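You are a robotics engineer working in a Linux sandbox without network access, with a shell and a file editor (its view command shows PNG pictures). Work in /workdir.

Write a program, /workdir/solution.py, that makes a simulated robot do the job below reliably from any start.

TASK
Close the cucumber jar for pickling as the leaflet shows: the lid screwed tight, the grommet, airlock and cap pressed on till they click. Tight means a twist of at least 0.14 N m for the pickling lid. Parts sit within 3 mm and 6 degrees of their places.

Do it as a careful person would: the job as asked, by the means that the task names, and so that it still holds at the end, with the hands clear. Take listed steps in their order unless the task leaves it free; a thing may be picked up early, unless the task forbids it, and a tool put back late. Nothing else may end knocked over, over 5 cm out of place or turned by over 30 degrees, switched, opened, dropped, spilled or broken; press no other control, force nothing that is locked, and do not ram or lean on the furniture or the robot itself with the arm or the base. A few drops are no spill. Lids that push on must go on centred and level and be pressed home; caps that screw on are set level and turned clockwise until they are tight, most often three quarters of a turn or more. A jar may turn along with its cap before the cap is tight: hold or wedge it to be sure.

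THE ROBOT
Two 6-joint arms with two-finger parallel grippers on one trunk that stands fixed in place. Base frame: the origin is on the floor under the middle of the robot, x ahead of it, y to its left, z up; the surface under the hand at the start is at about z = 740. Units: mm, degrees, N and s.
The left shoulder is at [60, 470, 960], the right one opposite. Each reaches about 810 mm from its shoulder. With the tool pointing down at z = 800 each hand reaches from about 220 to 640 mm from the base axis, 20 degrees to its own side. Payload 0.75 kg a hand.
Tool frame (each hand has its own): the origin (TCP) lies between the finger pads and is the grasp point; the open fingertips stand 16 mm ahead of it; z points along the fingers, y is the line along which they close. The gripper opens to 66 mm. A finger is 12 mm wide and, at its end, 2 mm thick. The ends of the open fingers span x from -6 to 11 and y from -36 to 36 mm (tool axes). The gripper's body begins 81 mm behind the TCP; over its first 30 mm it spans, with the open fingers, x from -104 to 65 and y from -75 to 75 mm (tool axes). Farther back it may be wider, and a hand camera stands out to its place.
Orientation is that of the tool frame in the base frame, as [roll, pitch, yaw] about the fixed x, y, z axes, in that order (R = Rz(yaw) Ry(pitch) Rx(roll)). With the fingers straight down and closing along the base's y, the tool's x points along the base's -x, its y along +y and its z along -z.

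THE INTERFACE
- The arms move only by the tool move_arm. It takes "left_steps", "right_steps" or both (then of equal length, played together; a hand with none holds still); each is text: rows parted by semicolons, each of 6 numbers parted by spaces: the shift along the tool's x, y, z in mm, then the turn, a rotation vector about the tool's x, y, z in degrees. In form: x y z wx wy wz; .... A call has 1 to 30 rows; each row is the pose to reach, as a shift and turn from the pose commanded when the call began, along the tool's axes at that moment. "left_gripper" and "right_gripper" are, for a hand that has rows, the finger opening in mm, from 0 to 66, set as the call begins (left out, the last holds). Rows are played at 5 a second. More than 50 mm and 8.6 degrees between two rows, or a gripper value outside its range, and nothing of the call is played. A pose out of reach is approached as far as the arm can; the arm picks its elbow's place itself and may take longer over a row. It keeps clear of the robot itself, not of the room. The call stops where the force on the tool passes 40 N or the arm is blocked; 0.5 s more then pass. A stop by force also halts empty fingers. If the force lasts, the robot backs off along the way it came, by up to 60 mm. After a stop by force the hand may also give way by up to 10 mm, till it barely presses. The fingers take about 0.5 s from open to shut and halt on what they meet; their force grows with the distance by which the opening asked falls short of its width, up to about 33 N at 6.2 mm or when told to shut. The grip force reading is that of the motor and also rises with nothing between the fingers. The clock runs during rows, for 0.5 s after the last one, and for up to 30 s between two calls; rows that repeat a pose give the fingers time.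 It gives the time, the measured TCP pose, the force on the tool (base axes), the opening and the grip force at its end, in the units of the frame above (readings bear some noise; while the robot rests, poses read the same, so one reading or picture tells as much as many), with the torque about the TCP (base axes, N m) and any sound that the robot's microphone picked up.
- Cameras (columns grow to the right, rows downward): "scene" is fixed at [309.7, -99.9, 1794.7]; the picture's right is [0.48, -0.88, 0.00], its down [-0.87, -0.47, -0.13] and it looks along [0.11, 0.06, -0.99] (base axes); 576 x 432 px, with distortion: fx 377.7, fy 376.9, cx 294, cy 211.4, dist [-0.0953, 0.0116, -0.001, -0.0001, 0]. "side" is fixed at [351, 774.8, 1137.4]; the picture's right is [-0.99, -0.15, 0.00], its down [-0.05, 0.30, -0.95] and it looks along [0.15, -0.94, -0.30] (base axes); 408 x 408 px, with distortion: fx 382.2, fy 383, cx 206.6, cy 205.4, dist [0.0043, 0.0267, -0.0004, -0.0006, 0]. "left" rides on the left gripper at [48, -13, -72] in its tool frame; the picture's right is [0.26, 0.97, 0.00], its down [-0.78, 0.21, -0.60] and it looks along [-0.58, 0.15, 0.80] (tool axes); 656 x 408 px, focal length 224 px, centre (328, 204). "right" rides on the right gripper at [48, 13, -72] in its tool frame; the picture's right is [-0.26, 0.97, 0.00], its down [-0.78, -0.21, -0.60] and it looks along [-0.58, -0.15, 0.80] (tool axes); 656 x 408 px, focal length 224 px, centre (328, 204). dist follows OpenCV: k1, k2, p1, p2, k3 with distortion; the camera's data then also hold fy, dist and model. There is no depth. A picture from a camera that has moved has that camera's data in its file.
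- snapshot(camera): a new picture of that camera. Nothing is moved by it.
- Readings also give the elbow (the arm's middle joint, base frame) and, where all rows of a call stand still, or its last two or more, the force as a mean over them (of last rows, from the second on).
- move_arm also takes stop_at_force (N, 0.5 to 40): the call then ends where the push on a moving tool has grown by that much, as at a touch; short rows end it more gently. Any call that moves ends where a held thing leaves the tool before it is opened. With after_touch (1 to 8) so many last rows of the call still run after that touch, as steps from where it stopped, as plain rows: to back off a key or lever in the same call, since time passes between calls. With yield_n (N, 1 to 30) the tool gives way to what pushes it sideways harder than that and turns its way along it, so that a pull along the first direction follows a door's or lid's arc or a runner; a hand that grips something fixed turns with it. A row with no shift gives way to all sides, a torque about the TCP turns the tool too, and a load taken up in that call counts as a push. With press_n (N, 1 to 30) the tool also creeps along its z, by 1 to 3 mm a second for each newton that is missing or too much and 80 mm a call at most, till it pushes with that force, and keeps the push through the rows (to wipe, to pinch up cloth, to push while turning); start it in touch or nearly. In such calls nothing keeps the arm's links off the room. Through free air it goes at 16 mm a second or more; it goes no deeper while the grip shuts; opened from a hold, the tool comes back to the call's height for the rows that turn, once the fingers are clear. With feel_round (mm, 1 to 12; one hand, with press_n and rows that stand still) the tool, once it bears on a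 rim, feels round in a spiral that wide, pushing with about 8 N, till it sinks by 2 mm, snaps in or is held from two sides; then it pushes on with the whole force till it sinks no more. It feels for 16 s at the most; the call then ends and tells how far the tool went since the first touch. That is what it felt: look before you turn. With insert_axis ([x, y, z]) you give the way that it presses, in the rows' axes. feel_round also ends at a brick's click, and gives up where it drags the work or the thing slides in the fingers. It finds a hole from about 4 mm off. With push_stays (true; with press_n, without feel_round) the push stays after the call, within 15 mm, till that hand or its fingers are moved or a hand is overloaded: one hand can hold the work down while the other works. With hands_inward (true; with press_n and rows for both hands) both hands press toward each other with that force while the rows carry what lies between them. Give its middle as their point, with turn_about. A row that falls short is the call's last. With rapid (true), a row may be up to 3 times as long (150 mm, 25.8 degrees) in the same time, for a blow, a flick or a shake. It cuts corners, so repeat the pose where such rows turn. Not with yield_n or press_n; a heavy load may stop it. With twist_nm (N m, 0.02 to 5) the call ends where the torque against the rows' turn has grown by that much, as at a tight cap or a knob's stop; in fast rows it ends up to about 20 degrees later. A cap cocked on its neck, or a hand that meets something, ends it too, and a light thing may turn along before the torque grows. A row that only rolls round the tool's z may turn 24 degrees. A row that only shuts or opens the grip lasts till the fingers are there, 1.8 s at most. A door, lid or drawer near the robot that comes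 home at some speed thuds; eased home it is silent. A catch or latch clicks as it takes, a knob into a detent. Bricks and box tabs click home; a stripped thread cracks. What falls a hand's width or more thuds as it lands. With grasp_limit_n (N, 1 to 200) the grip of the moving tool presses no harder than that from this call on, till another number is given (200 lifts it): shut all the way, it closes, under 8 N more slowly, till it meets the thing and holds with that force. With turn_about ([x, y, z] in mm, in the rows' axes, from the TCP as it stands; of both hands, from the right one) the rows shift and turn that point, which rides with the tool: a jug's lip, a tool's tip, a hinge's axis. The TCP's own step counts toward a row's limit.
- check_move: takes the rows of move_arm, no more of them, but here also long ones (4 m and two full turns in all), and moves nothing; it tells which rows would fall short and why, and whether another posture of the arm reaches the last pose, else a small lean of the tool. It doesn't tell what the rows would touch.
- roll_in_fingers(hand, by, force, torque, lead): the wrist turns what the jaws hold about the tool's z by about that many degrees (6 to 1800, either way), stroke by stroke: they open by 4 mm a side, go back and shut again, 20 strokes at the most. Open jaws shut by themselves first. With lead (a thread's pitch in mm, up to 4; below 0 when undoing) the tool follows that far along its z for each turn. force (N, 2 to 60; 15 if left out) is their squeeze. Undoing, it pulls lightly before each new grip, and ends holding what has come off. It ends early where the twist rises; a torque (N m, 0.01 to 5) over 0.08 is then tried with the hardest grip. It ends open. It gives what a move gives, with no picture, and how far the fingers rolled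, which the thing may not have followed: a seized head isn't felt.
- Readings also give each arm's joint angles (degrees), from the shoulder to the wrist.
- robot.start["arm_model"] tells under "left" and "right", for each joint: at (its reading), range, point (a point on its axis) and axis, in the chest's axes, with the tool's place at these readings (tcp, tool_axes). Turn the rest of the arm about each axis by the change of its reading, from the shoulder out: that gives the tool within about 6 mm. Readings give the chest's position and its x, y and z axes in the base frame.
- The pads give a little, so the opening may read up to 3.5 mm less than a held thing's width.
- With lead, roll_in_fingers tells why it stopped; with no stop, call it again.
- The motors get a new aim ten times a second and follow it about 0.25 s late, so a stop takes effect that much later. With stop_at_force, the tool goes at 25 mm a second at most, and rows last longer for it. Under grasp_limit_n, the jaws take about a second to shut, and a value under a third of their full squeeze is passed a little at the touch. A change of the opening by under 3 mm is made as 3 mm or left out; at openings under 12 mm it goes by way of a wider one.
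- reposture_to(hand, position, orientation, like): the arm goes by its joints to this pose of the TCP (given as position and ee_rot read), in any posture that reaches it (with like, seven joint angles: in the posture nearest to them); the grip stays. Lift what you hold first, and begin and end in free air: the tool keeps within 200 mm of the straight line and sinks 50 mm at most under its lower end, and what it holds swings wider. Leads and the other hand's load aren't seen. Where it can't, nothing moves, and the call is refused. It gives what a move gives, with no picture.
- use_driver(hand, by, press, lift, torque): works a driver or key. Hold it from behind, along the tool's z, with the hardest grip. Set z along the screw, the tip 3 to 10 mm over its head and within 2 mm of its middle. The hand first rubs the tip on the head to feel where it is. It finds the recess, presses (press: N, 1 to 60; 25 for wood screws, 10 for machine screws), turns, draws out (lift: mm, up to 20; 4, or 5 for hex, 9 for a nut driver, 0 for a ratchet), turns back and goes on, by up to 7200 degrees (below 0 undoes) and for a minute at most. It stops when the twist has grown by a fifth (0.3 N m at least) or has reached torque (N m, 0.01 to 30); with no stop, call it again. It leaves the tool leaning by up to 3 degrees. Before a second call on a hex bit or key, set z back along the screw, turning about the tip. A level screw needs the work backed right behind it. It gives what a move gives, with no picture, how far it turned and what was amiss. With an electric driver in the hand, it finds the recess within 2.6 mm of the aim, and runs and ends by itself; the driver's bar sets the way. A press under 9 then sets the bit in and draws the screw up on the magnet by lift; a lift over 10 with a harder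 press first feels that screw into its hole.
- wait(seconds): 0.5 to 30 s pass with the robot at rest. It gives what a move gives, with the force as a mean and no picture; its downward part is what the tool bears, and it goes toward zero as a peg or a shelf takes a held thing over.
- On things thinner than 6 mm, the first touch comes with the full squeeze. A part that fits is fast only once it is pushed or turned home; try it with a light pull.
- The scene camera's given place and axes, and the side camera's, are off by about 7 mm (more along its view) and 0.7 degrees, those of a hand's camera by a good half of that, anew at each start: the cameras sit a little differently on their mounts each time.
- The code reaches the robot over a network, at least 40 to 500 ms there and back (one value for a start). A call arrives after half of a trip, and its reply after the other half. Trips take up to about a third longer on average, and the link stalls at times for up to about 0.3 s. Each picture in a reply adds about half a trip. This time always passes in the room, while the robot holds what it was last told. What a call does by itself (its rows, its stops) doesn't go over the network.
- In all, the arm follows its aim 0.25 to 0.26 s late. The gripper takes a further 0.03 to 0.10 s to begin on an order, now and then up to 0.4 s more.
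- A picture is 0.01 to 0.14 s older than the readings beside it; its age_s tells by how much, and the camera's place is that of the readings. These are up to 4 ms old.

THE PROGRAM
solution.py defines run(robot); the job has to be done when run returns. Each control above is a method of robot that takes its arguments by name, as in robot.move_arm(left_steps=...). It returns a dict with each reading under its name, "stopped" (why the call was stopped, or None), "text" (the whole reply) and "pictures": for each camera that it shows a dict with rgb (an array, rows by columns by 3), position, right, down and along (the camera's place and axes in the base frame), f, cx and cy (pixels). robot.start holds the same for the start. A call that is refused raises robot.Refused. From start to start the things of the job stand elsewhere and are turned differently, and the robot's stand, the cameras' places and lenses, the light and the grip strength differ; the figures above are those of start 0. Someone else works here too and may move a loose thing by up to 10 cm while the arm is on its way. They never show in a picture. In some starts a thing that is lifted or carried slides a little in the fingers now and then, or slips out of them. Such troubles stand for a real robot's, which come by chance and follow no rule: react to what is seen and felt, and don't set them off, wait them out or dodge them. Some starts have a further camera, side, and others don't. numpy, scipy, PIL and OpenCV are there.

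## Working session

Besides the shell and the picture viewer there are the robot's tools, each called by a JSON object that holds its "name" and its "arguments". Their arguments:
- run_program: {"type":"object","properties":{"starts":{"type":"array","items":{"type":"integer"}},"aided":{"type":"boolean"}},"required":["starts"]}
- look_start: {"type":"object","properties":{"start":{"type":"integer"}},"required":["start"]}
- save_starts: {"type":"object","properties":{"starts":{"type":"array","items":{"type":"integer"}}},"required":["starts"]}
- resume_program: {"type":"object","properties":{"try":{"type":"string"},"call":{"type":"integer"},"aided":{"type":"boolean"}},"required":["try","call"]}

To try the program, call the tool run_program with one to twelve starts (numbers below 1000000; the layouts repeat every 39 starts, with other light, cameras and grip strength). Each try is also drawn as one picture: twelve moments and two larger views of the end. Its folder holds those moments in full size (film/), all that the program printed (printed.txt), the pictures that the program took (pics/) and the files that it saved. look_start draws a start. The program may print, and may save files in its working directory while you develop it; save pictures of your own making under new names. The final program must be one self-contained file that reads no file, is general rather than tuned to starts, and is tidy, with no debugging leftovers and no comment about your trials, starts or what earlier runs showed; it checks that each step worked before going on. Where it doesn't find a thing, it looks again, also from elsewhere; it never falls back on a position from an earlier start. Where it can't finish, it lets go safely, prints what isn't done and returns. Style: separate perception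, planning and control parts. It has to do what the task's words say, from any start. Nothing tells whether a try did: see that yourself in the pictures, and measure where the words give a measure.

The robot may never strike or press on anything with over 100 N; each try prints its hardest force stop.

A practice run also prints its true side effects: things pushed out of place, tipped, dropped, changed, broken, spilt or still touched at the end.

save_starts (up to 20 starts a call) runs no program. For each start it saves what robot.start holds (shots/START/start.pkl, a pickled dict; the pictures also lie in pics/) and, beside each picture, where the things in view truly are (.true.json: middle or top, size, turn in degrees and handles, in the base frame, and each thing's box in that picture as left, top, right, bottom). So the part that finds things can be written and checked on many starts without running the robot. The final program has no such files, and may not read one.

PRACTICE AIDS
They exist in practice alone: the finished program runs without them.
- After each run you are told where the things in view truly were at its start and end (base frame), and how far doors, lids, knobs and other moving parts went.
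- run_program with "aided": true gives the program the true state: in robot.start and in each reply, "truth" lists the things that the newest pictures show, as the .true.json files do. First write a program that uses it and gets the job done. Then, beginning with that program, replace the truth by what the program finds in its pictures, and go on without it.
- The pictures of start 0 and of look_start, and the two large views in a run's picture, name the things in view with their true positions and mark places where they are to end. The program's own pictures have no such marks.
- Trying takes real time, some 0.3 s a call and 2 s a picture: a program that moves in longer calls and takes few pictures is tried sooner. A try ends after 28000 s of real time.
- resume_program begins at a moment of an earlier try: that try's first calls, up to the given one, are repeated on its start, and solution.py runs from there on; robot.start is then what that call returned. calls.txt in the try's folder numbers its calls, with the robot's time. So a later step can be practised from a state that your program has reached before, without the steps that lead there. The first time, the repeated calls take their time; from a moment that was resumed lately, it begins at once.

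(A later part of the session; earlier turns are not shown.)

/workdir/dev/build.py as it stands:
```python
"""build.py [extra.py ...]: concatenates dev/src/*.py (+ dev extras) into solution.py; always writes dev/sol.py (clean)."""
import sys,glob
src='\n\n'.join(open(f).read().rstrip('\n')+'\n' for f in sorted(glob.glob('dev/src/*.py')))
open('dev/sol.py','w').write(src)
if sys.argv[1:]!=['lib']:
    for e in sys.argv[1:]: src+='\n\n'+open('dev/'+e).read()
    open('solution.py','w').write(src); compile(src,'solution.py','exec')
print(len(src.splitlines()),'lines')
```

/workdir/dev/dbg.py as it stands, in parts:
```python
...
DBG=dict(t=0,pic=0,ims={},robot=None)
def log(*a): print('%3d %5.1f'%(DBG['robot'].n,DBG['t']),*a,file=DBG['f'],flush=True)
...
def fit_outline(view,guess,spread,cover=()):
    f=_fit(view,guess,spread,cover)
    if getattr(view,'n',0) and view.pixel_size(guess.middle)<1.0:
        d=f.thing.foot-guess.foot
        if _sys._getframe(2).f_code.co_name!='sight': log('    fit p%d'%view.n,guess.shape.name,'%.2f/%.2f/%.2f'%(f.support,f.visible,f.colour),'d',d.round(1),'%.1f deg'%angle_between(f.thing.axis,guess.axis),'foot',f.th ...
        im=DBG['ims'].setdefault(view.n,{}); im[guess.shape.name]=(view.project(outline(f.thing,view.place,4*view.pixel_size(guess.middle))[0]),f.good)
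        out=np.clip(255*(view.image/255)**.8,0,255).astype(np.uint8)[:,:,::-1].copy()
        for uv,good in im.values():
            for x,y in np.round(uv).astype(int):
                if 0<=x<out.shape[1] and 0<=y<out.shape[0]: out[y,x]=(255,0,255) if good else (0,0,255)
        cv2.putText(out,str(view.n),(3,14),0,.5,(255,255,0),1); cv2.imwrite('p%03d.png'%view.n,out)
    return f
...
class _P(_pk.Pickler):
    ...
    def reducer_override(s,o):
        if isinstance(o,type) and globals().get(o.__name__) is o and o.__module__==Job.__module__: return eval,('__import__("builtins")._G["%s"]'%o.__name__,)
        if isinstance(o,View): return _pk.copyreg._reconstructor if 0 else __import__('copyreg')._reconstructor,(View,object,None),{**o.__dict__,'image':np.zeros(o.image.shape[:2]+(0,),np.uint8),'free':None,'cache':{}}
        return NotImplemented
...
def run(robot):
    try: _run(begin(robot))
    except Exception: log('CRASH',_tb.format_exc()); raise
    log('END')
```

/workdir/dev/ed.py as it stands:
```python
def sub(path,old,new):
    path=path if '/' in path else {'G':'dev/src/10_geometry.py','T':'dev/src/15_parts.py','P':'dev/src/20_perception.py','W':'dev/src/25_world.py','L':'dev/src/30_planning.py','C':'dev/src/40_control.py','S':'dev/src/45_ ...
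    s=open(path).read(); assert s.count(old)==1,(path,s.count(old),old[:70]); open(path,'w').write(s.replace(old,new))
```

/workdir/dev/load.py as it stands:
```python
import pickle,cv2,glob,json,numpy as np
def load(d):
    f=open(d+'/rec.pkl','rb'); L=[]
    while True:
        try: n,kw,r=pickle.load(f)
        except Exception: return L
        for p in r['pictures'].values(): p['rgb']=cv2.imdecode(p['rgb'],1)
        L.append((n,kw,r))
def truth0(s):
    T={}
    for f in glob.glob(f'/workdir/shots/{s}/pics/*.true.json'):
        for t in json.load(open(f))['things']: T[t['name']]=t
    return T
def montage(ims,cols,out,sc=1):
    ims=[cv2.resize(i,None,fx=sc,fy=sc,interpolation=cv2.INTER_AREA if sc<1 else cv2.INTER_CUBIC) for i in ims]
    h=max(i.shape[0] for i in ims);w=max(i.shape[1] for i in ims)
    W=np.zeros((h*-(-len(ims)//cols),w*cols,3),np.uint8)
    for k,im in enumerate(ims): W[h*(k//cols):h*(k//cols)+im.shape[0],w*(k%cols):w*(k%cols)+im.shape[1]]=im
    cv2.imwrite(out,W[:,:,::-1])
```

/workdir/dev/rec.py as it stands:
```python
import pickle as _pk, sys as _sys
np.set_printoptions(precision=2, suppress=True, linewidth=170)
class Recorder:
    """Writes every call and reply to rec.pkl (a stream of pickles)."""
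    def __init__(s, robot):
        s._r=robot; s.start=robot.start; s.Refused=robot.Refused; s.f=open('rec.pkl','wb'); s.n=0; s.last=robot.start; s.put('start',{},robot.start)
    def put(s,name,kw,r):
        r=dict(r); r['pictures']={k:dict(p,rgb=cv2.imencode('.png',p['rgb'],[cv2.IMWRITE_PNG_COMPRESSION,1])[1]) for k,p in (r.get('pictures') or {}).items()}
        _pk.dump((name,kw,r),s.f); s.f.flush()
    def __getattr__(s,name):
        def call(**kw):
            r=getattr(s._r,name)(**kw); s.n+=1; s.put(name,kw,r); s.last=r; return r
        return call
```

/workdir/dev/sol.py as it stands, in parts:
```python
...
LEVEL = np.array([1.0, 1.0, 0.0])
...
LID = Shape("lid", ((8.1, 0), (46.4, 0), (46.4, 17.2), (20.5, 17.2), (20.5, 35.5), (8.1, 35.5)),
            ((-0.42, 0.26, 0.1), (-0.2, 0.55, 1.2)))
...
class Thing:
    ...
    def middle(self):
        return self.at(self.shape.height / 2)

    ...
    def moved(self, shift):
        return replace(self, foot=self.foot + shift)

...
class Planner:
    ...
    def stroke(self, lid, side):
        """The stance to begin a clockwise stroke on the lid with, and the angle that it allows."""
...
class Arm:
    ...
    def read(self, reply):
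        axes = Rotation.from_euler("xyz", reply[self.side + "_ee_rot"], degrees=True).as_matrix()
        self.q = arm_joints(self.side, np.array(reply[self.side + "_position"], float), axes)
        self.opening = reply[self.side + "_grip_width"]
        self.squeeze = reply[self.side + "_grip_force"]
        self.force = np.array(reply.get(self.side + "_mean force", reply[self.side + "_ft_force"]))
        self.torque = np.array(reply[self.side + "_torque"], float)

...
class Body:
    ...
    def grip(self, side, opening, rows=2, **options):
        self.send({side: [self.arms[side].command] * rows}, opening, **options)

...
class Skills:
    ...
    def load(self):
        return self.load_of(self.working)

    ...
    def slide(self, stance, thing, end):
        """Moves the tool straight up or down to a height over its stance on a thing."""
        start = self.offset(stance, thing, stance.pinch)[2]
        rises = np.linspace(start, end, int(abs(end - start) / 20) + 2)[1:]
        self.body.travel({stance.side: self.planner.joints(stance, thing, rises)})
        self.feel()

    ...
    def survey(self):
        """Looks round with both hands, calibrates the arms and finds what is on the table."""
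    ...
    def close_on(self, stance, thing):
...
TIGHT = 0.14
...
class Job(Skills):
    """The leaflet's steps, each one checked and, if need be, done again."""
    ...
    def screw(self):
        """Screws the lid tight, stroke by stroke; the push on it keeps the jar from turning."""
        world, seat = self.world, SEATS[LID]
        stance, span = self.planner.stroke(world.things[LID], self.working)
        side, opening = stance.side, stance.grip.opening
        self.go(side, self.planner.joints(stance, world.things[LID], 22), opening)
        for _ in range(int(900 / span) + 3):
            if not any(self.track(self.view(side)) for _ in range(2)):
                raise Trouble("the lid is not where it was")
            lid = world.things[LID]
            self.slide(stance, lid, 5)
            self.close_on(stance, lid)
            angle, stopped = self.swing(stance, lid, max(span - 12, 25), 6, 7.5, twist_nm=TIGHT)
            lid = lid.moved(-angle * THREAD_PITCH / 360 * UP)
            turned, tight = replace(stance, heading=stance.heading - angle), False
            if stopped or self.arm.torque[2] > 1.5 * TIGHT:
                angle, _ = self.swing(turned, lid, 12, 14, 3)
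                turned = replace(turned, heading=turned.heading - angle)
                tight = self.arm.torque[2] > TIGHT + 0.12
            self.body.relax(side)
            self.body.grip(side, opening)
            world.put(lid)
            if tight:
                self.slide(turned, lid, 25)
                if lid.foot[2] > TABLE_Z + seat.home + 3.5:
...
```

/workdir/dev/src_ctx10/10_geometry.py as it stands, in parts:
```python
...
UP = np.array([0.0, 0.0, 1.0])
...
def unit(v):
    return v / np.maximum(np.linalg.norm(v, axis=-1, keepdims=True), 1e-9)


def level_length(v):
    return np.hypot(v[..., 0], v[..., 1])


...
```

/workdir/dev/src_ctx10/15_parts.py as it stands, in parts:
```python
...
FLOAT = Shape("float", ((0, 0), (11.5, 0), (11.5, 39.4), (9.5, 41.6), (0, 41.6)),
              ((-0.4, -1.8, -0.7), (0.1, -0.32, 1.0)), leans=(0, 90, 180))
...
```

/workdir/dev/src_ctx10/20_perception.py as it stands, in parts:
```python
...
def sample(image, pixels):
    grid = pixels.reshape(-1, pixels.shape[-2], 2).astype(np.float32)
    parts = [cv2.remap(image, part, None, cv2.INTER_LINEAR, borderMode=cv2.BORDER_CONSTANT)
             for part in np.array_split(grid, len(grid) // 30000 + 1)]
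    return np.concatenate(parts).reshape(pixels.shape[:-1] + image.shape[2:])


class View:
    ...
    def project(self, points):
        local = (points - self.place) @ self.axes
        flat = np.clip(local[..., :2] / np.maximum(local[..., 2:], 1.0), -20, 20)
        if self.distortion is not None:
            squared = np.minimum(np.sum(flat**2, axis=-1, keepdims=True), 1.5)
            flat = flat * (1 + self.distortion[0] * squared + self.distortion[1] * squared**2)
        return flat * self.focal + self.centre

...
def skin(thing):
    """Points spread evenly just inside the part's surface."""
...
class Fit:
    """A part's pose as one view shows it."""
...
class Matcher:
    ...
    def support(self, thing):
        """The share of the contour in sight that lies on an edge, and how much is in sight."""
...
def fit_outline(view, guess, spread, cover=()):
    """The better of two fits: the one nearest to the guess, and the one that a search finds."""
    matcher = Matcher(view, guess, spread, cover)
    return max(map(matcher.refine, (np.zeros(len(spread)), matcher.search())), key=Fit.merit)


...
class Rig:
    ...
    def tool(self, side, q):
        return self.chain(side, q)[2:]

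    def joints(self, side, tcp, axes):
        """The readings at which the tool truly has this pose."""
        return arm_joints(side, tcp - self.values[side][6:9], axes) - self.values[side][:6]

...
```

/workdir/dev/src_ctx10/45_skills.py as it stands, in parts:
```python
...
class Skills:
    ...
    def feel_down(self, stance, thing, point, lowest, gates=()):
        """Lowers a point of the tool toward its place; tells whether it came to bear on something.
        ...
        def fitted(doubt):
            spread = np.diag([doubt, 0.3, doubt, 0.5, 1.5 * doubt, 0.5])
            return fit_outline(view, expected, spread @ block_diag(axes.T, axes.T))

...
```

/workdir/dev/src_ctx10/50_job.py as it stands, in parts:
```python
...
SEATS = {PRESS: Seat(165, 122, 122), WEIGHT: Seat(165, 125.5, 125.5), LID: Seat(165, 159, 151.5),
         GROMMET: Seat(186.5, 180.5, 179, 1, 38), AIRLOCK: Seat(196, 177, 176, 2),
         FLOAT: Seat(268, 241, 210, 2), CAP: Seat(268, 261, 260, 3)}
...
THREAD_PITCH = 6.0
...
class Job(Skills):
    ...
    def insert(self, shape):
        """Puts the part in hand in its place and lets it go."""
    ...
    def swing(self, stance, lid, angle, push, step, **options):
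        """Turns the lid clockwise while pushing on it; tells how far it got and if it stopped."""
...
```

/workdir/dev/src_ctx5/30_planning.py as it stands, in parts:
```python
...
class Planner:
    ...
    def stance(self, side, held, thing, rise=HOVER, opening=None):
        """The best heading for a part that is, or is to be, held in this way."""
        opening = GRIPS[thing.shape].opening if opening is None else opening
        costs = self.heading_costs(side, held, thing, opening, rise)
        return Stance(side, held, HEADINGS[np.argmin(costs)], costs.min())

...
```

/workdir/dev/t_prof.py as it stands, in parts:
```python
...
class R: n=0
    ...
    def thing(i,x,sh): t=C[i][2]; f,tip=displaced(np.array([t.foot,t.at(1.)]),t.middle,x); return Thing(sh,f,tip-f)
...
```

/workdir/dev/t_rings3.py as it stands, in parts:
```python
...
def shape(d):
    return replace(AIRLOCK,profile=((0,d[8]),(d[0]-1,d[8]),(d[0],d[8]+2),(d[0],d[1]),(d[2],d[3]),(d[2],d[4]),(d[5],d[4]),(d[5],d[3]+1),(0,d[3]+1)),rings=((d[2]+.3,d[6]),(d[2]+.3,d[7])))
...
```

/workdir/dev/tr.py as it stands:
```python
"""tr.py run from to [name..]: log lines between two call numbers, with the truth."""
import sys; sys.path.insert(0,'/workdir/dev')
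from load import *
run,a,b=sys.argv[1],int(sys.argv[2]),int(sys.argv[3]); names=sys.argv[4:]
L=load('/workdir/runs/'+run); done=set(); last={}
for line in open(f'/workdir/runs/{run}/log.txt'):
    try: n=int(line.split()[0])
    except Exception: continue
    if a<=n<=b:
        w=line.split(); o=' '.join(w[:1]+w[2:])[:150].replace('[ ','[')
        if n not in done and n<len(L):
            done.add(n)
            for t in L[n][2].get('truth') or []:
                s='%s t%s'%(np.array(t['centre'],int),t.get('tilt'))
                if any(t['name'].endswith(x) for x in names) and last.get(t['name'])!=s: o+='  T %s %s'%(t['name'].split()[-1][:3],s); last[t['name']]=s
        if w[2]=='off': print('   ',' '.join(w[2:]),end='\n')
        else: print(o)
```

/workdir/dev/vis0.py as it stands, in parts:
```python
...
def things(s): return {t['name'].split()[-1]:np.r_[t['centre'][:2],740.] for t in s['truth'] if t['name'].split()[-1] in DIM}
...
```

```bash
cd /workdir; cat > /tmp/e1.py <<'E'
import sys; sys.path.insert(0,'dev')
from ed import sub
# memory
sub('P','''        if colour not in self.cache:
            if "tones" not in self.cache:
                self.cache["tones"] = self.tones() - self.wood
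            low, high = np.float32(colour)
            tones = self.cache["tones"]
            excess = (tones - np.clip(tones, low, high)) / np.float32([0.04, 0.05, 0.12])
            self.cache[colour] = np.exp(-0.5 * np.einsum("ijk,ijk->ij", excess, excess))
        return self.cache[colour]
''','''        if colour not in self.cache:
            tones = self.tones() - self.wood
            excess = (tones - np.clip(tones, *np.float32(colour))) / np.float32([0.04, 0.05, 0.12])
            self.cache = dict(list(self.cache.items())[-1:])
            self.cache[colour] = np.exp(-0.5 * np.einsum("ijk,ijk->ij", excess, excess))
        return self.cache[colour]
''')
sub('P','''        self.wood, self.free, self.cache = None, None, {}

''','''        self.wood, self.free, self.cache = None, None, {}

    def without_picture(self):
        view = copy(self)
        view.image, view.free, view.cache = None, None, {}
        return view

''')
sub('P','Sighting(view, landmark, point, root))','Sighting(view.without_picture(), landmark, point, root))')
# colour of the top
sub('P','''        body = view.project(skin(thing))[None]
        colour = sample(self.colour * self.free, body).sum() / max(sample(self.free, body).sum(), 3)
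        return Fit(thing, *self.support(thing), colour, x @ x, information[:3, :3])
''','''        return Fit(thing, *self.support(thing), self.tint(thing), x @ x, information[:3, :3])

    def tint(self, thing):
        """The share in the part's colour of its body, or of its top if a clear wall pales it."""
        points = skin(thing)
        pixels = self.view.project(points[np.argsort(-points[:, 2])])[None]
        seen, alike = sample(self.free, pixels)[0], sample(self.colour, pixels)[0]
        return max(seen[:n] @ alike[:n] / max(seen[:n].sum(), 3) for n in (8, len(points)))
''')
sub('P','# share of the visible body that has the part\'s colour','# share of what is in sight that has the part\'s colour')
# slide prior
sub('S','''        def fitted(doubt):
            spread = np.diag([doubt, 0.3, doubt, 0.5, 1.5 * doubt, 0.5])
            return fit_outline(view, expected, spread @ block_diag(axes.T, axes.T))
''','''        def fitted(doubt):
            pinch = tcp + axes @ self.hold.pinch
            return fit_outline(view, expected, spread_in_grip(expected, pinch, axes[:, 1], doubt))
''')
sub('P','''@dataclass
class Sighting:''','''def spread_in_grip(thing, pinch, closing, doubt):
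    """Likely errors of a held part's pose: it sinks between the pads, and swivels about them."""
    level = unit(np.cross(closing, UP))
    ways = np.array([np.cross(closing, level), level, closing])
    turns = ways * np.array([[0.5], [0.5], [1.5 * doubt]])
    shifts = ways * np.array([[doubt], [0.3 + 0.25 * doubt], [0.3]])
    return np.block([[shifts, 0 * ways],
                     [np.cross(np.radians(turns), thing.middle - pinch), turns]])


@dataclass
class Sighting:''')
# gate
sub('S','''    def feel_down(self, stance, thing, point, lowest, gates=()):
        """Lowers a point of the tool toward its place; tells whether it came to bear on something.

        It is centred anew just over each of the heights in gates.
        """
''','''    def feel_down(self, stance, thing, point, lowest, gate=-np.inf):
        """Lowers a point of the tool toward its place; tells whether it came to bear on something.

        The gate is the height of a narrow opening: there it is centred anew and goes in gently.
        """
''')
sub('S','''            gate = max([gate for gate in gates if gate < height - 1], default=None)
            gap = height - (gate or 0)
            if gate and gap < 6 and level_length(offset) > 1 and patience:
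                stride, patience = 0.4, patience - 1
            else:
                stride = np.clip(gap - 4.5, 3.5, 12)
''','''            gap = height - gate
            if -1 < gap < 6 and level_length(offset) > 1 and patience:
                stride, patience = min(0.4, gap - 2), patience - 1
            else:
                stride = np.clip((min(gap, height) if gap > -4 else height) - 4.5, 3.5, 12)
''')
sub('J','lowest, [SEATS[shape].gate])','lowest, SEATS[shape].gate)')
sub('J','-7.0, [1.0])','-7.0, 1.0)')
sub('J','''        return height < 3.5
''','''        return height < (SEATS[shape].gate - 7 if shape is FLOAT else 3.5)
''')
# screw drift
sub('J','''    def swing(self, stance, lid, angle, push, step, **options):
        """Turns the lid clockwise while pushing on it; tells how far it got and if it stopped."""
        angles = np.linspace(0, angle, int(np.ceil(angle / step)) + 1)[1:]
        path = self.planner.joints(replace(stance, heading=stance.heading - angles), lid,
                                   -angles * THREAD_PITCH / 360)
''','''    def swing(self, stance, lid, angle, push, step, shift=0.0, **options):
        """Turns the lid clockwise while pushing on it; tells how far it got and if it stopped.

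        The hand also makes this shift on its way.
        """
        shares = np.linspace(0, 1, int(np.ceil(angle / step)) + 1)[1:]
        tcp, axes = replace(stance, heading=stance.heading - angle * shares).tool(lid)
        tcp += np.outer(shares, shift - angle * THREAD_PITCH / 360 * UP)
        path = self.rig.joints(stance.side, tcp, axes)
''')
E
python3 /tmp/e1.py; python3 dev/tr.py 026_start25 140 215 jar lid | grep -v "^    " | cut -c1-200 | head -90
```

```text
140 mv l 11 p [520.5 66.5 923. ] F [-8.6 6. 9. ] tz 0.08 g 40.8 32.4 {'twist_nm': 0.14}  T jar [517  61 823] t0  T lid [517  61 913] t0
140 swung 72.0
141 mv l 3 p [520. 67. 922.5] F [0.9 -1.7 7.7] tz -0.04 g 40.8 33.0
142 mv l 2 p [520.8 67.3 922.6] F [-3.3 2.6 0.7] tz -0.03 g 54.9 0.1
143 mv l 12 p [523.8 62.9 953.6] F [1.2 -0.7 0.7] tz -0.04 g 54.9 0.0
144 fit p144 lid 0.80/0.96/0.93 d [3. 0.9 0.2] 0.0 deg foot [528.2 49.8 896.3]
145 mv l 2 p [525.4 66.6 946.8] F [2.5 -2.9 1.6] tz 0.05 g 54.9 0.2
146 mv l 3 p [524.7 66. 935.9] F [1.3 -2. 2. ] tz 0.02 g 54.9 0.0
147 mv l 4 p [525.1 66.5 935.2] F [1.5 -2.3 5.6] tz 0.0 g 40.8 33.0
148 mv l 11 p [522.8 66.2 925.3] F [-8. 7.3 12.2] tz 0.06 g 40.8 32.8 {'twist_nm': 0.14}  T jar [519  62 823] t0  T lid [519  61 912] t0
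148 swung 73.0
149 mv l 3 p [522.7 66.1 925. ] F [-2. 1.3 5.6] tz 0.06 g 40.8 32.5  T lid [520  61 912] t0
150 mv l 2 p [523.5 67.4 924.6] F [-0.6 0.7 1.8] tz -0.05 g 54.9 0.0  T lid [519  62 912] t0
151 mv l 12 p [526. 63.3 951.3] F [-0.4 -0.1 0.6] tz -0.06 g 54.9 0.0
152 fit p152 lid 0.73/0.96/0.95 d [2.1 0.7 0.3] 0.0 deg foot [530.2 50.6 895.4]
153 mv l 2 p [524.6 69.4 934.4] F [-1.5 1.8 -0.5] tz -0.03 g 54.9 0.0
154 mv l 2 p [527.9 65.4 939.1] F [-4.1 4.5 -0.8] tz 0.03 g 54.9 0.0
155 mv l 2 p [528.5 64.3 936.6] F [2.6 -3.1 1.4] tz -0.04 g 54.9 0.0
156 mv l 2 p [527.6 67.1 935.3] F [-0.9 0.7 0.5] tz 0.02 g 54.9 0.0
157 mv l 2 p [527.9 66.8 934.2] F [-4.5 3.3 -0.9] tz -0.02 g 54.9 0.1
158 mv l 4 p [527.9 67.1 934. ] F [-2.6 2. 2.6] tz 0.02 g 40.8 32.6
159 mv l 11 p [527.2 68.8 924.3] F [-7. 4.8 10.2] tz 0.07 g 40.8 32.8 {'twist_nm': 0.14}  T jar [524  64 823] t0  T lid [524  64 911] t0
159 swung 72.0
160 mv l 3 p [527.2 68.7 924. ] F [0.2 0.5 6.4] tz -0.1 g 40.8 32.6
161 mv l 2 p [528.8 69.2 923.7] F [0.3 0.1 1.6] tz -0.02 g 54.9 0.0
162 mv l 12 p [528.9 64.2 950.8] F [1.4 0. 1.7] tz -0.07 g 54.9 0.0
163 fit p163 lid 0.79/0.95/0.89 d [5.4 2.1 0.4] 0.0 deg foot [535.6 52.6 894.5]
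164 mv l 2 p [532.8 69. 946.3] F [0.1 -0.7 1.5] tz 0.04 g 54.9 0.0
165 mv l 3 p [532.5 68.1 936.1] F [-0.6 0. 1.5] tz 0.07 g 54.9 0.0
166 mv l 2 p [532.4 68.6 933.3] F [1.2 -1. 1.2] tz 0.07 g 54.9 0.0
167 mv l 4 p [532.5 69.4 932.7] F [-0.7 -0.2 4.8] tz -0.05 g 40.8 33.1
168 mv l 11 p [528.5 68.5 922.7] F [-9.5 7. 13.1] tz 0.11 g 40.8 32.7 {'twist_nm': 0.14}  T lid [525  64 910] t0
168 swung 73.0
169 mv l 3 p [528.5 68.4 922.4] F [-3.4 2. 6.4] tz 0.03 g 40.8 32.9
170 mv l 2 p [528.1 68.7 920.5] F [0.7 -0.8 2.1] tz 0.02 g 54.9 0.1  T lid [524  64 910] t0
171 mv l 12 p [531.4 68.6 936.9] F [-1.8 2.2 -0.7] tz -0.01 g 54.9 0.1
172 fit p172 lid 0.44/0.95/0.94 d [-0.4 1.5 -1.7] 0.0 deg foot [535.3 54.2 891.6] BAD
173 fit p173 lid 0.73/0.92/0.83 d [1.8 -1. 0.1] 0.0 deg foot [537.4 51.7 893.4]
174 mv l 2 p [532.4 68.6 936.2] F [0.9 -1. -0.5] tz -0.07 g 54.9 0.0
175 mv l 2 p [534.5 66.1 937.3] F [-1.2 0.7 -0.8] tz -0.02 g 54.9 0.1
176 mv l 2 p [535.4 66.9 936.2] F [-1.8 1.8 -0.4] tz -0.07 g 54.9 0.1
177 mv l 2 p [534. 66.9 934.2] F [2. -2.4 1.2] tz 0.04 g 54.9 0.0
178 mv l 2 p [534.4 67. 934. ] F [1.2 -1.7 1.6] tz 0.04 g 54.9 0.2
179 mv l 2 p [534.9 66.8 932.9] F [1.3 -1.4 2.4] tz 0.07 g 54.9 0.2
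180 mv l 4 p [535.6 68.6 932.6] F [-1.2 0.8 3.4] tz -0.09 g 40.8 32.6  T lid [525  64 910] t0
181 mv l 11 p [535.4 70.9 926.1] F [0.2 -0.8 -0.3] tz -0.15 g 40.8 32.7 {'twist_nm': 0.14} {'stopped': 'stopped in row 6 (left hand): the torque grew  T jar [527  66 823] t0  T lid [527  66 909] t0
181 swung 29.0
182 mv l 5 p [534.5 71. 924.5] F [1.1 -1.7 18.6] tz 0.43 g 40.8 32.7
182 swung 10.0
183 mv l 3 p [534.4 70.2 924. ] F [0.4 -0.1 -0.7] tz -0.13 g 40.8 32.5
184 mv l 2 p [534.7 71.3 924.2] F [1. -0.6 0.1] tz 0.0 g 54.9 0.1
185 mv l 3 p [534. 70. 941.1] F [-1.5 0. -1.1] tz -0.01 g 54.9 0.0
185 INSPECT
186 mv l 3 p [533.7 71.1 965.3] F [-2. 1.7 -1.2] tz 0.0 g 49.9 0.1
187 fit p187 lid 0.85/0.96/0.95 d [-0.3 4. -1.4] 0.9 deg foot [537.2 55.7 891.5]
187 CHECKPOINT grommet call 187
187 PICK grommet right tilt 42 head 5 cost 3.6 [546.5 -55.6 748.4]
188 mv l 16 p [299.3 537.2 1117.8] F [1.6 0.2 1.4] tz 0.04 g 49.9 0.1
189 mv r 17 p [529.6 -76.6 857.9] F [-3.3 -3.8 -0.1] tz -0.01 g 38.0 0.1
190 fit p190 grommet 0.89/1.00/1.00 d [-0.3 1.1 0.7] 0.0 deg foot [546.2 -54.5 740.7]
190 fit p190 grommet 0.89/1.00/1.00 d [-0.1 -0. 0.1] 0.0 deg foot [546.1 -54.5 740.8]
191 mv r 4 p [532.7 -52. 828.7] F [-0.4 -0.4 1.7] tz 0.04 g 38.0 0.1
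192 mv r 3 p [531.2 -54.2 773.1] F [-2.3 -2.5 1.8] tz -0.03 g 38.0 0.0
193 fit p193 grommet 0.81/1.00/1.00 d [0.5 0.6 -1.3] 0.0 deg foot [546.6 -53.9 739.6]
194 mv r 2 p [532.7 -50.9 767.6] F [-1.2 -1.8 1.7] tz -0.01 g 38.0 0.1
195 mv r 2 p [532.2 -51.8 764.7] F [-2.8 -1.9 1.5] tz 0.01 g 38.0 0.1
196 mv r 2 p [530.9 -51.7 764. ] F [-3.3 -4.7 2.1] tz 0.0 g 38.0 0.1
197 mv r 2 p [533.1 -52.4 766.3] F [-3.1 -3.9 1.5] tz 0.01 g 38.0 0.1
198 mv r 9 p [533.7 -51.9 767.5] F [-3. -3.5 1.5] tz 0.01 g 22.6 1.8
198 HELD [1.7 0. 0.1] [-0.67 0. -0.74]
199 mv r 4 p [532.6 -53.1 815.4] F [1.6 1.9 -3. ] tz 0.03 g 22.6 1.8
200 INSERT
201 mv r 9 p [475. 29.2 1043.6] F [-2.3 -2. -3. ] tz -0.03 g 22.6 1.8
202 fit p202 lid 0.83/0.84/1.00 d [-1.6 1.9 0.3] 0.0 deg foot [535.6 57.6 891.8]
203 mv r 4 p [522.3 57.5 987.7] F [-5.5 -6.1 -2. ] tz -0.02 g 22.6 1.5
204 mv r 3 p [522.6 58.9 970.4] F [3.1 3.7 1.6] tz -0.06 g 23.1 4.0
205 fit p205 grommet 0.68/0.77/0.99 d [0.2 0.4 -0.3] 0.5 deg foot [534.5 60.4 937.2]
205 fit p205 grommet 0.83/0.77/0.99 d [1.4 1.5 -0.9] 2.5 deg foot [535.8 61.5 936.6]
205 fit p205 grommet 0.84/0.77/0.99 d [1.5 1.6 -1. ] 2.7 deg foot [535.9 61.6 936.5]
205 fit p205 lid 0.72/0.75/0.93 d [0.3 1. -0.9] 0.0 deg foot [536. 58.6 891. ]
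206 mv r 2 p [522.6 57.9 961.9] F [-1.1 -1.7 -0.6] tz 0.07 g 23.9 4.1
207 mv r 2 p [524.6 58.1 959.5] F [5.3 4.4 0.7] tz 0.08 g 23.9 3.8
208 mv r 2 p [525.1 58.3 960. ] F [2.9 3.2 1.1] tz 0.01 g 23.9 4.1
209 mv r 2 p [525. 58. 955.7] F [3.1 4.8 0.6] tz 0.02 g 23.9 3.8
210 mv r 2 p [524.7 57.9 952.7] F [5.1 4.3 0.5] tz -0.07 g 23.9 4.0
210 LOWERED True
210 LEAVE
211 mv r 2 p [524.4 58. 952.2] F [4. 5. 0.9] tz -0.04 g 38.0 0.1
212 mv r 3 p [523.2 59.3 988.2] F [-6.5 -6.7 -2.4] tz 0.04 g 38.0 0.0
212 INSPECT
```

```bash
cd /workdir; cat > /tmp/e2.py <<'E'
import sys; sys.path.insert(0,'dev')
from ed import sub
sub('J','''        """Screws the lid tight, stroke by stroke; the push on it keeps the jar from turning."""
        world, seat = self.world, SEATS[LID]
        stance, span = self.planner.stroke(world.things[LID], self.working)
        side, opening = stance.side, stance.grip.opening
''','''        """Screws the lid tight, stroke by stroke; the push on it keeps the jar from turning.

        Where the strokes drag the jar along, the next ones lean the other way.
        """
        world, seat = self.world, SEATS[LID]
        stance, span = self.planner.stroke(world.things[LID], self.working)
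        side, opening, origin = stance.side, stance.grip.opening, None
''')
sub('J','''            lid = world.things[LID]
            self.slide(stance, lid, 5)
            self.close_on(stance, lid)
            angle, stopped = self.swing(stance, lid, max(span - 12, 25), 6, 7.5, twist_nm=TIGHT)
''','''            lid, arc = world.things[LID], max(span - 12, 25)
            origin = origin or lid
            drift = (lid.foot - origin.foot) * LEVEL
            shift = -unit(drift) * np.clip(level_length(drift) - 1, 0, 4)
            self.slide(stance, lid, 5)
            self.close_on(stance, lid)
            angle, stopped = self.swing(stance, lid, arc, 6, 7.5, shift, twist_nm=TIGHT)
''')
sub('J','self.swing(turned, lid, 12, 14, 3)','self.swing(turned, lid.moved(shift * angle / arc), 12, 14, 3)')
sub('dev/dbg.py',"    log('END')","    log('END rss',__import__('resource').getrusage(0).ru_maxrss//1024,'cpu %.0f'%_time.process_time())")
sub('dev/dbg.py',"if _sys._getframe(2).f_code.co_name!='sight': log(","if _sys._getframe(2).f_code.co_name!='sight' and 'identify' not in (_sys._getframe(2).f_code.co_name,_sys._getframe(3).f_code.co_name): log(")
sub('dev/dbg.py',"'image':np.zeros(o.image.shape[:2]+(0,),np.uint8),","'image':None if o.image is None else np.zeros(o.image.shape[:2]+(0,),np.uint8),")
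sub('dev/dbg.py',"im=DBG['ims'].setdefault(view.n,{});","im=DBG['ims'].setdefault(view.n,{}); DBG['ims'].pop(view.n-40,0);")
E
python3 /tmp/e2.py; python3 dev/build.py rec.py dbg.py; python3 dev/mock.py 21 25; cat > dev/t_mem.py <<'E'
"""t_mem.py run: peak memory and time of the survey on a recording."""
import sys,time,resource; sys.path.insert(0,'/workdir/dev')
import pickle,cv2,numpy as np,types
m=types.ModuleType('solr'); sys.modules['solr']=m
exec(compile(open('/workdir/dev/sol.py').read(),'sol.py','exec'),m.__dict__)
f=open('/workdir/runs/%s/rec.pkl'%sys.argv[1],'rb')
def nxt():
    n,k,r=pickle.load(f); r['pictures']={c:dict(p,rgb=cv2.imdecode(p['rgb'],1)) for c,p in r['pictures'].items()}; return r
class R:
    start=nxt()
    def __getattr__(s,n): return lambda **k:nxt()
m.time.sleep=lambda t:0
print('base',resource.getrusage(0).ru_maxrss//1024)
j=m.Job(R()); j.survey(); print(resource.getrusage(0).ru_maxrss//1024,'MB',time.process_time(),'s',[(k.name,t.middle[:2].round(1).tolist()) for k,t in j.world.things.items()])
E
python3 dev/t_mem.py 026_start25; grep SURVEY runs/026_start25/log.txt
```

```text
2328 lines
press: in place
weight: in place
lid: in place
grommet: in place
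airlock: in place
float: in place
cap: in place
21 ok sim 425 calls 235 pics 70 cpu 19 on 7 clicks 3 turn 440 [(168, 'lid', np.float32(0.19)), (180, 'lid', np.float32(0.37)), (232, 'lid', np.float32(0.38))]
press: in place
weight: in place
lid: in place
grommet: in place
airlock: in place
float: in place
cap: in place
25 ok sim 474 calls 257 pics 75 cpu 13 on 7 clicks 3 turn 440 [(169, 'lid', np.float32(0.16)), (239, 'lid', np.float32(0.31))]
base 85
230 MB 9.253208228 s [('press', [393.3, 197.6]), ('weight', [391.5, 15.6]), ('lid', [561.9, 280.9]), ('float', [488.8, -147.0]), ('cap', [453.4, -319.7]), ('jar', [519.8, 50.8]), ('block', [564.0, -208.0]), ('grommet', [546.5, -55.6]), ('airlock', [601.2, -344.8])]
 17  19.3 SURVEY press [393. 198.] weight [391.  16.] lid [562. 281.] float [ 489. -147.] cap [ 453. -320.] jar [520.  51.] block [ 564. -208.] grommet [546. -56.] airlock [ 601. -345.]
```

{"name": "run_program", "arguments": {"starts": [15,16,17,19,20,21,22,25], "aided": true}}

```text
start 15: the program ran to its end; ended at 581 s after 383 calls; force stops 0; side effects: none; picture: runs/027_start15/film.png
truly, at the start (base frame, mm): cucumber jar middle [346.0, -51.0, 822.0], turned 145.0 degrees; pickle press middle [511.0, 351.0, 759.0], turned -81.0 degrees; pickling weight middle [371.0, 366.0, 757.0], turned -134.0 degrees; airlock float middle [473.0, -62.0, 761.0], turned -148.0 degrees; pickling lid middle [563.0, 122.0, 758.0], turned -151.0 degrees; grommet middle [369.0, 76.0, 748.0], turned -37.0 degrees; airlock middle [562.0, -361.0, 757.0], turned -12.0 degrees; airlock cap middle [357.0, -378.0, 746.0], turned -23.0 degrees; airlock block middle [500.0, -150.0, 754.0], turned -90.0 degrees; pickling leaflet middle [744.0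, 8.0, 873.0], turned -92.0 degrees
truly, at the end (base frame, mm): cucumber jar middle [393.0, -39.0, 823.0], turned 138.0 degrees; pickle press middle [393.0, -40.0, 881.0], turned -102.0 degrees; pickling weight middle [393.0, -39.0, 883.0], turned -112.0 degrees; airlock float middle [473.0, -62.0, 761.0], turned -148.0 degrees; pickling lid middle [393.0, -39.0, 909.0], turned 95.0 degrees; grommet middle [393.0, -39.0, 928.0], turned -33.0 degrees; airlock middle [574.0, -343.0, 757.0], turned -12.0 degrees; airlock cap middle [357.0, -378.0, 746.0], turned -23.0 degrees
press: in place
weight: in place
lid: in place
grommet: a pose is out of reach
grommet: a pose is out of reach
grommet: in place
airlock: the arm did not get there: stopped in row 4 (right hand): the held thing left the tool; the commanded pose is now the measured one
airlock: the fingers did not close on the airlock
airlock: the airlock is not where it was
airlock: the airlock is not where it was
airlock: the airlock is not where it was
airlock: the airlock is not between the fingers
Stopped: the airlock is not in place after 6 attempts. Not done: airlock, float, cap.

start 16: the program ran to its end; ended at 599 s after 327 calls; force stops 0; side effects: none; picture: runs/027_start16/film.png
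truly, at the start (base frame, mm): cucumber jar middle [238.0, -20.0, 822.0], turned 137.0 degrees; pickle press middle [307.0, -182.0, 759.0], turned 17.0 degrees; pickling weight middle [377.0, 169.0, 757.0], turned 86.0 degrees; airlock float middle [513.0, -253.0, 761.0], turned -60.0 degrees; pickling lid middle [494.0, -98.0, 758.0], turned -114.0 degrees; grommet middle [203.0, -198.0, 748.0], turned 81.0 degrees; airlock middle [340.0, -434.0, 757.0], turned -130.0 degrees; airlock cap middle [366.0, -334.0, 746.0], turned 67.0 degrees; airlock block middle [400.0, -250.0, 754.0], turned -90.0 degrees; pickling leaflet middle [696.0, -96.0, 873.0], turned -89.0 degrees
truly, at the end (base frame, mm): cucumber jar middle [238.0, -20.0, 823.0], turned 137.0 degrees; pickle press middle [239.0, -19.0, 881.0], turned 37.0 degrees; pickling weight middle [238.0, -19.0, 883.0], turned 56.0 degrees; airlock float middle [238.0, -20.0, 971.0], turned -14.0 degrees; pickling lid middle [238.0, -20.0, 909.0], turned -170.0 degrees; grommet middle [238.0, -20.0, 928.0], turned -30.0 degrees; airlock middle [238.0, -20.0, 962.0], turned -95.0 degrees; airlock cap middle [238.0, -20.0, 1007.0], turned 118.0 degrees
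press: in place
weight: in place
lid: in place
grommet: in place
airlock: in place
float: the float sits askew
float: the float is not where it was
float: in place
cap: in place

start 17: the program ran to its end; ended at 429 s after 293 calls; force stops 0; side effects: none; picture: runs/027_start17/film.png
truly, at the start (base frame, mm): cucumber jar middle [360.0, -140.0, 822.0], turned 70.0 degrees; pickle press middle [322.0, -275.0, 759.0], turned -79.0 degrees; pickling weight middle [385.0, 85.0, 757.0], turned 113.0 degrees; airlock float middle [544.0, -178.0, 761.0], turned 108.0 degrees; pickling lid middle [505.0, -75.0, 758.0], turned 42.0 degrees; grommet middle [574.0, -412.0, 748.0], turned 140.0 degrees; airlock middle [476.0, -267.0, 757.0], turned -118.0 degrees; airlock cap middle [291.0, -386.0, 746.0], turned -120.0 degrees; airlock block middle [450.0, -350.0, 754.0], turned -90.0 degrees; pickling leaflet middle [723.0, -202.0, 873.0], turned -88.0 degrees
truly, at the end (base frame, mm): cucumber jar middle [361.0, -139.0, 822.0], turned 70.0 degrees; pickle press middle [360.0, -139.0, 881.0], turned -55.0 degrees; pickling weight middle [360.0, -140.0, 883.0], turned 103.0 degrees; airlock float middle [360.0, -140.0, 971.0], turned 127.0 degrees; pickling lid middle [361.0, -139.0, 909.0], turned -40.0 degrees; grommet middle [361.0, -139.0, 928.0], turned 176.0 degrees; airlock middle [361.0, -139.0, 962.0], turned 4.0 degrees; airlock cap middle [361.0, -139.0, 1007.0], turned -90.0 degrees; pinwheel middle [300.0, 706.0, 755.0], turned 11.0 degrees; pinwheel middle [380.0, 706.0, 755.0], turned -100.0 degrees; pinwheel middle [460.0, 706.0, 755.0], turned 8.0 degrees; airlock block middle [450.0, -350.0, 754.0], turned -90.0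 degrees; baking sheet middle [380.0, 745.0, 744.0], turned -90.0 degrees; pinwheel middle [380.0, 784.0, 755.0], turned 94.0 degrees
press: in place
weight: in place
lid: in place
grommet: in place
airlock: in place
float: in place
cap: in place

start 19: the program ran to its end; ended at 526 s after 350 calls; force stops 0; side effects: none; picture: runs/027_start19/film.png
truly, at the start (base frame, mm): cucumber jar middle [487.0, -190.0, 822.0], turned -77.0 degrees; pickle press middle [293.0, 35.0, 759.0], turned -71.0 degrees; pickling weight middle [409.0, 195.0, 757.0], turned 152.0 degrees; airlock float middle [340.0, -486.0, 761.0], turned 114.0 degrees; pickling lid middle [429.0, 17.0, 758.0], turned -13.0 degrees; grommet middle [333.0, -195.0, 748.0], turned 48.0 degrees; airlock middle [285.0, -109.0, 757.0], turned -136.0 degrees; airlock cap middle [365.0, -402.0, 746.0], turned -126.0 degrees; airlock block middle [450.0, -350.0, 754.0], turned -90.0 degrees
truly, at the end (base frame, mm): cucumber jar middle [486.0, -193.0, 823.0], turned -98.0 degrees; pickle press middle [486.0, -193.0, 881.0], turned -119.0 degrees; pickling weight middle [487.0, -193.0, 883.0], turned 78.0 degrees; airlock float middle [486.0, -194.0, 971.0], turned 150.0 degrees; pickling lid middle [486.0, -193.0, 909.0], turned -159.0 degrees; grommet middle [486.0, -193.0, 928.0], turned 34.0 degrees; airlock middle [486.0, -193.0, 962.0], turned -162.0 degrees; airlock cap middle [486.0, -193.0, 1007.0], turned -109.0 degrees; pinwheel middle [300.0, 706.0, 755.0], turned 11.0 degrees; pinwheel middle [380.0, 706.0, 755.0], turned -100.0 degrees; pinwheel middle [460.0, 706.0, 755.0], turned 8.0 degrees; baking sheet middle [380.0, 745.0, 744.0], turned -90.0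 degrees; airlock block middle [450.0, -350.0, 754.0], turned -90.0 degrees; pinwheel middle [380.0, 784.0, 755.0], turned 94.0 degrees
press: the press is not where it was
press: in place
weight: in place
lid: in place
grommet: in place
airlock: in place
float: in place
cap: in place

start 20: the program ran to its end; ended at 452 s after 319 calls; force stops 0; side effects: none; picture: runs/027_start20/film.png
truly, at the start (base frame, mm): cucumber jar middle [449.0, -92.0, 822.0], turned 1.0 degrees; pickle press middle [329.0, 14.0, 759.0], turned -90.0 degrees; pickling weight middle [342.0, 157.0, 757.0], turned -172.0 degrees; airlock float middle [369.0, -307.0, 761.0], turned -23.0 degrees; pickling lid middle [471.0, 42.0, 758.0], turned -109.0 degrees; grommet middle [261.0, -311.0, 748.0], turned -17.0 degrees; airlock middle [334.0, -177.0, 757.0], turned -173.0 degrees; airlock cap middle [501.0, -282.0, 746.0], turned -6.0 degrees; airlock block middle [450.0, -200.0, 754.0], turned -90.0 degrees; pickling leaflet middle [685.0, -103.0, 873.0], turned -87.0 degrees
truly, at the end (base frame, mm): cucumber jar middle [447.0, -93.0, 822.0], turned -3.0 degrees; pickle press middle [447.0, -93.0, 881.0], turned -108.0 degrees; pickling weight middle [446.0, -93.0, 883.0], turned 145.0 degrees; airlock float middle [447.0, -93.0, 971.0], turned -42.0 degrees; pickling lid middle [447.0, -93.0, 909.0], turned 118.0 degrees; grommet middle [447.0, -93.0, 928.0], turned -16.0 degrees; airlock middle [447.0, -93.0, 962.0], turned -130.0 degrees; airlock cap middle [447.0, -93.0, 1007.0], turned 13.0 degrees
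press: in place
weight: in place
lid: in place
grommet: in place
airlock: in place
float: in place
cap: in place

start 21: the program ran to its end; ended at 494 s after 336 calls; force stops 0; side effects: none; picture: runs/027_start21/film.png
truly, at the start (base frame, mm): cucumber jar middle [541.0, 197.0, 822.0], turned 72.0 degrees; pickle press middle [359.0, 27.0, 759.0], turned 177.0 degrees; pickling weight middle [486.0, 343.0, 757.0], turned -126.0 degrees; airlock float middle [640.0, 42.0, 761.0], turned 99.0 degrees; pickling lid middle [510.0, 40.0, 758.0], turned -34.0 degrees; grommet middle [397.0, -92.0, 748.0], turned -48.0 degrees; airlock middle [417.0, -260.0, 757.0], turned 145.0 degrees; airlock cap middle [313.0, -179.0, 746.0], turned 117.0 degrees; airlock block middle [500.0, -150.0, 754.0], turned -90.0 degrees
truly, at the end (base frame, mm): cucumber jar middle [465.0, 145.0, 822.0], turned 72.0 degrees; pickle press middle [465.0, 144.0, 881.0], turned -163.0 degrees; pickling weight middle [466.0, 144.0, 883.0], turned -148.0 degrees; airlock float middle [466.0, 144.0, 971.0], turned -157.0 degrees; pickling lid middle [465.0, 145.0, 909.0], turned -79.0 degrees; grommet middle [465.0, 145.0, 928.0], turned -17.0 degrees; airlock middle [465.0, 145.0, 962.0], turned -83.0 degrees; airlock cap middle [465.0, 145.0, 1007.0], turned 155.0 degrees
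press: in place
weight: in place
lid: the arm did not get there: stopped in row 4 (right hand): the held thing left the tool; the commanded pose is now the measured one
lid: in place
grommet: in place
airlock: in place
float: in place
cap: in place

start 22: the program ran to its end; ended at 653 s after 398 calls; force stops 0; side effects: none; picture: runs/027_start22/film.png
truly, at the start (base frame, mm): cucumber jar middle [354.0, -207.0, 822.0], turned -27.0 degrees; pickle press middle [344.0, 181.0, 759.0], turned 47.0 degrees; pickling weight middle [355.0, 339.0, 757.0], turned 164.0 degrees; airlock float middle [592.0, -202.0, 761.0], turned 136.0 degrees; pickling lid middle [483.0, -15.0, 758.0], turned 180.0 degrees; grommet middle [503.0, -337.0, 748.0], turned 90.0 degrees; airlock middle [433.0, -110.0, 757.0], turned -76.0 degrees; airlock cap middle [580.0, 12.0, 746.0], turned 60.0 degrees; airlock block middle [500.0, -200.0, 754.0], turned -90.0 degrees; pickling leaflet middle [741.0, 54.0, 873.0], turned -90.0 degrees
truly, at the end (base frame, mm): cucumber jar middle [355.0, -206.0, 822.0], turned -27.0 degrees; pickle press middle [356.0, -206.0, 881.0], turned 7.0 degrees; pickling weight middle [357.0, -206.0, 883.0], turned 109.0 degrees; airlock float middle [355.0, -206.0, 971.0], turned 151.0 degrees; pickling lid middle [355.0, -206.0, 909.0], turned 91.0 degrees; grommet middle [355.0, -206.0, 928.0], turned 180.0 degrees; airlock middle [355.0, -206.0, 962.0], turned 138.0 degrees; airlock cap middle [355.0, -206.0, 1007.0], turned 73.0 degrees
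press: in place
weight: in place
lid: in place
grommet: the arm did not get there: stopped in row 9 (right hand): the held thing left the tool; the commanded pose is now the measured one
grommet: in place
airlock: in place
float: in place
cap: in place

start 25: the program ran to its end; ended at 637 s after 435 calls; force stops 0; side effects: none; picture: runs/027_start25/film.png
truly, at the start (base frame, mm): cucumber jar middle [512.0, 60.0, 822.0], turned 7.0 degrees; pickle press middle [384.0, 204.0, 759.0], turned -58.0 degrees; pickling weight middle [384.0, 22.0, 757.0], turned -177.0 degrees; airlock float middle [484.0, -139.0, 761.0], turned -131.0 degrees; pickling lid middle [551.0, 290.0, 758.0], turned -102.0 degrees; grommet middle [541.0, -46.0, 748.0], turned -152.0 degrees; airlock middle [597.0, -336.0, 757.0], turned -75.0 degrees; airlock cap middle [451.0, -312.0, 746.0], turned 31.0 degrees; airlock block middle [550.0, -200.0, 754.0], turned -90.0 degrees
truly, at the end (base frame, mm): cucumber jar middle [513.0, 60.0, 822.0], turned 8.0 degrees; pickle press middle [513.0, 59.0, 881.0], turned -52.0 degrees; pickling weight middle [513.0, 60.0, 883.0], turned -167.0 degrees; airlock float middle [515.0, 59.0, 948.0], turned 2.0 degrees; pickling lid middle [513.0, 60.0, 909.0], turned 152.0 degrees; grommet middle [364.0, 206.0, 757.0], turned -175.0 degrees; airlock middle [361.0, 241.0, 757.0], turned 5.0 degrees; airlock cap middle [451.0, -312.0, 746.0], turned 31.0 degrees
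press: in place
weight: in place
lid: in place
grommet: a pose is out of reach
grommet: in place
airlock: in place
float: the float does not show in its place
float: the float does not show in its place
float: the float is not where it was
float: the float is not where it was
float: the float does not show in its place
float: the float is not where it was
Stopped: the float is not in place after 6 attempts. Not done: float, cap.
```

```bash
cd /workdir; tail -qn1 runs/027_*/log.txt; grep -n "CHECKPOINT\|TROUBLE\|PICK\|SLID\|LOWERED" runs/027_start25/log.txt | cut -c1-150
```

```text
383 580.5 END rss 222 cpu 40
327 598.7 END rss 219 cpu 32
293 428.5 END rss 216 cpu 28
350 526.0 END rss 215 cpu 35
319 451.7 END rss 216 cpu 31
336 493.9 END rss 216 cpu 40
398 653.3 END rss 216 cpu 57
435 637.3 END rss 239 cpu 42
11: 19  33.1 CHECKPOINT press call 19
12: 19  33.1 PICK press left tilt 18 head 315 cost 1.3 [393.  197.  759.2]
68: 51  72.0 LOWERED True
107: 71  96.7 CHECKPOINT weight call 71
108: 71  96.7 PICK weight left tilt 24 head 305 cost 1.6 [391.5  15.5 756.8]
161:104 148.0 LOWERED True
172:109 153.6 CHECKPOINT lid call 109
173:109 153.6 PICK lid left tilt 24 head 335 cost 1.6 [562.3 280.9 757.8]
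212:129 180.3 LOWERED True
313:201 291.7 CHECKPOINT grommet call 201
314:201 291.7 PICK grommet right tilt 36 head 15 cost 2.6 [545.9 -56.7 748.4]
335:216 317.7 SLID [-1.  -0.   1.6] 3.7 deg
357:226 329.3 LOWERED True
360:227 330.6 TROUBLE a pose is out of reach
409:254 368.7 CHECKPOINT airlock call 254
410:254 368.7 PICK airlock right tilt 90 head 0 cost 0.5 [ 598.  -347.4  756.5]
437:272 403.3 PICK airlock left tilt 48 head 0 cost 3.3 [331.    0.7 756.5]
459:287 429.1 SLID [ 0.8 -0.1 -0.3] 1.2 deg
501:307 450.7 LOWERED True
515:318 466.2 CHECKPOINT float call 318
516:318 466.2 PICK float right tilt 48 head 305 cost 4.9 [ 489.2 -147.1  760.8]
560:345 506.1 LOWERED True
570:350 516.5 TROUBLE the float does not show in its place
598:369 546.2 PICK float left tilt 36 head 350 cost 3.4 [466.   84.  762.3]
616:380 563.6 SLID [-1.5 -0.3  2.6] 2.2 deg
650:396 581.3 LOWERED True
658:400 586.1 TROUBLE the float does not show in its place
676:406 593.5 PICK float left tilt 36 head 330 cost 13.2 [522.8  48.9 963.2]
679:408 598.4 TROUBLE the float is not where it was
697:414 605.8 PICK float left tilt 36 head 320 cost 15.1 [525.9  47.3 967.3]
700:416 609.4 TROUBLE the float is not where it was
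721:424 619.0 TROUBLE the float does not show in its place
739:430 626.4 PICK float left tilt 36 head 330 cost 14.6 [516.2  53.  966.6]
742:432 630.2 TROUBLE the float is not where it was
743:432 630.2 TROUBLE the float is not in place after 6 attempts
```

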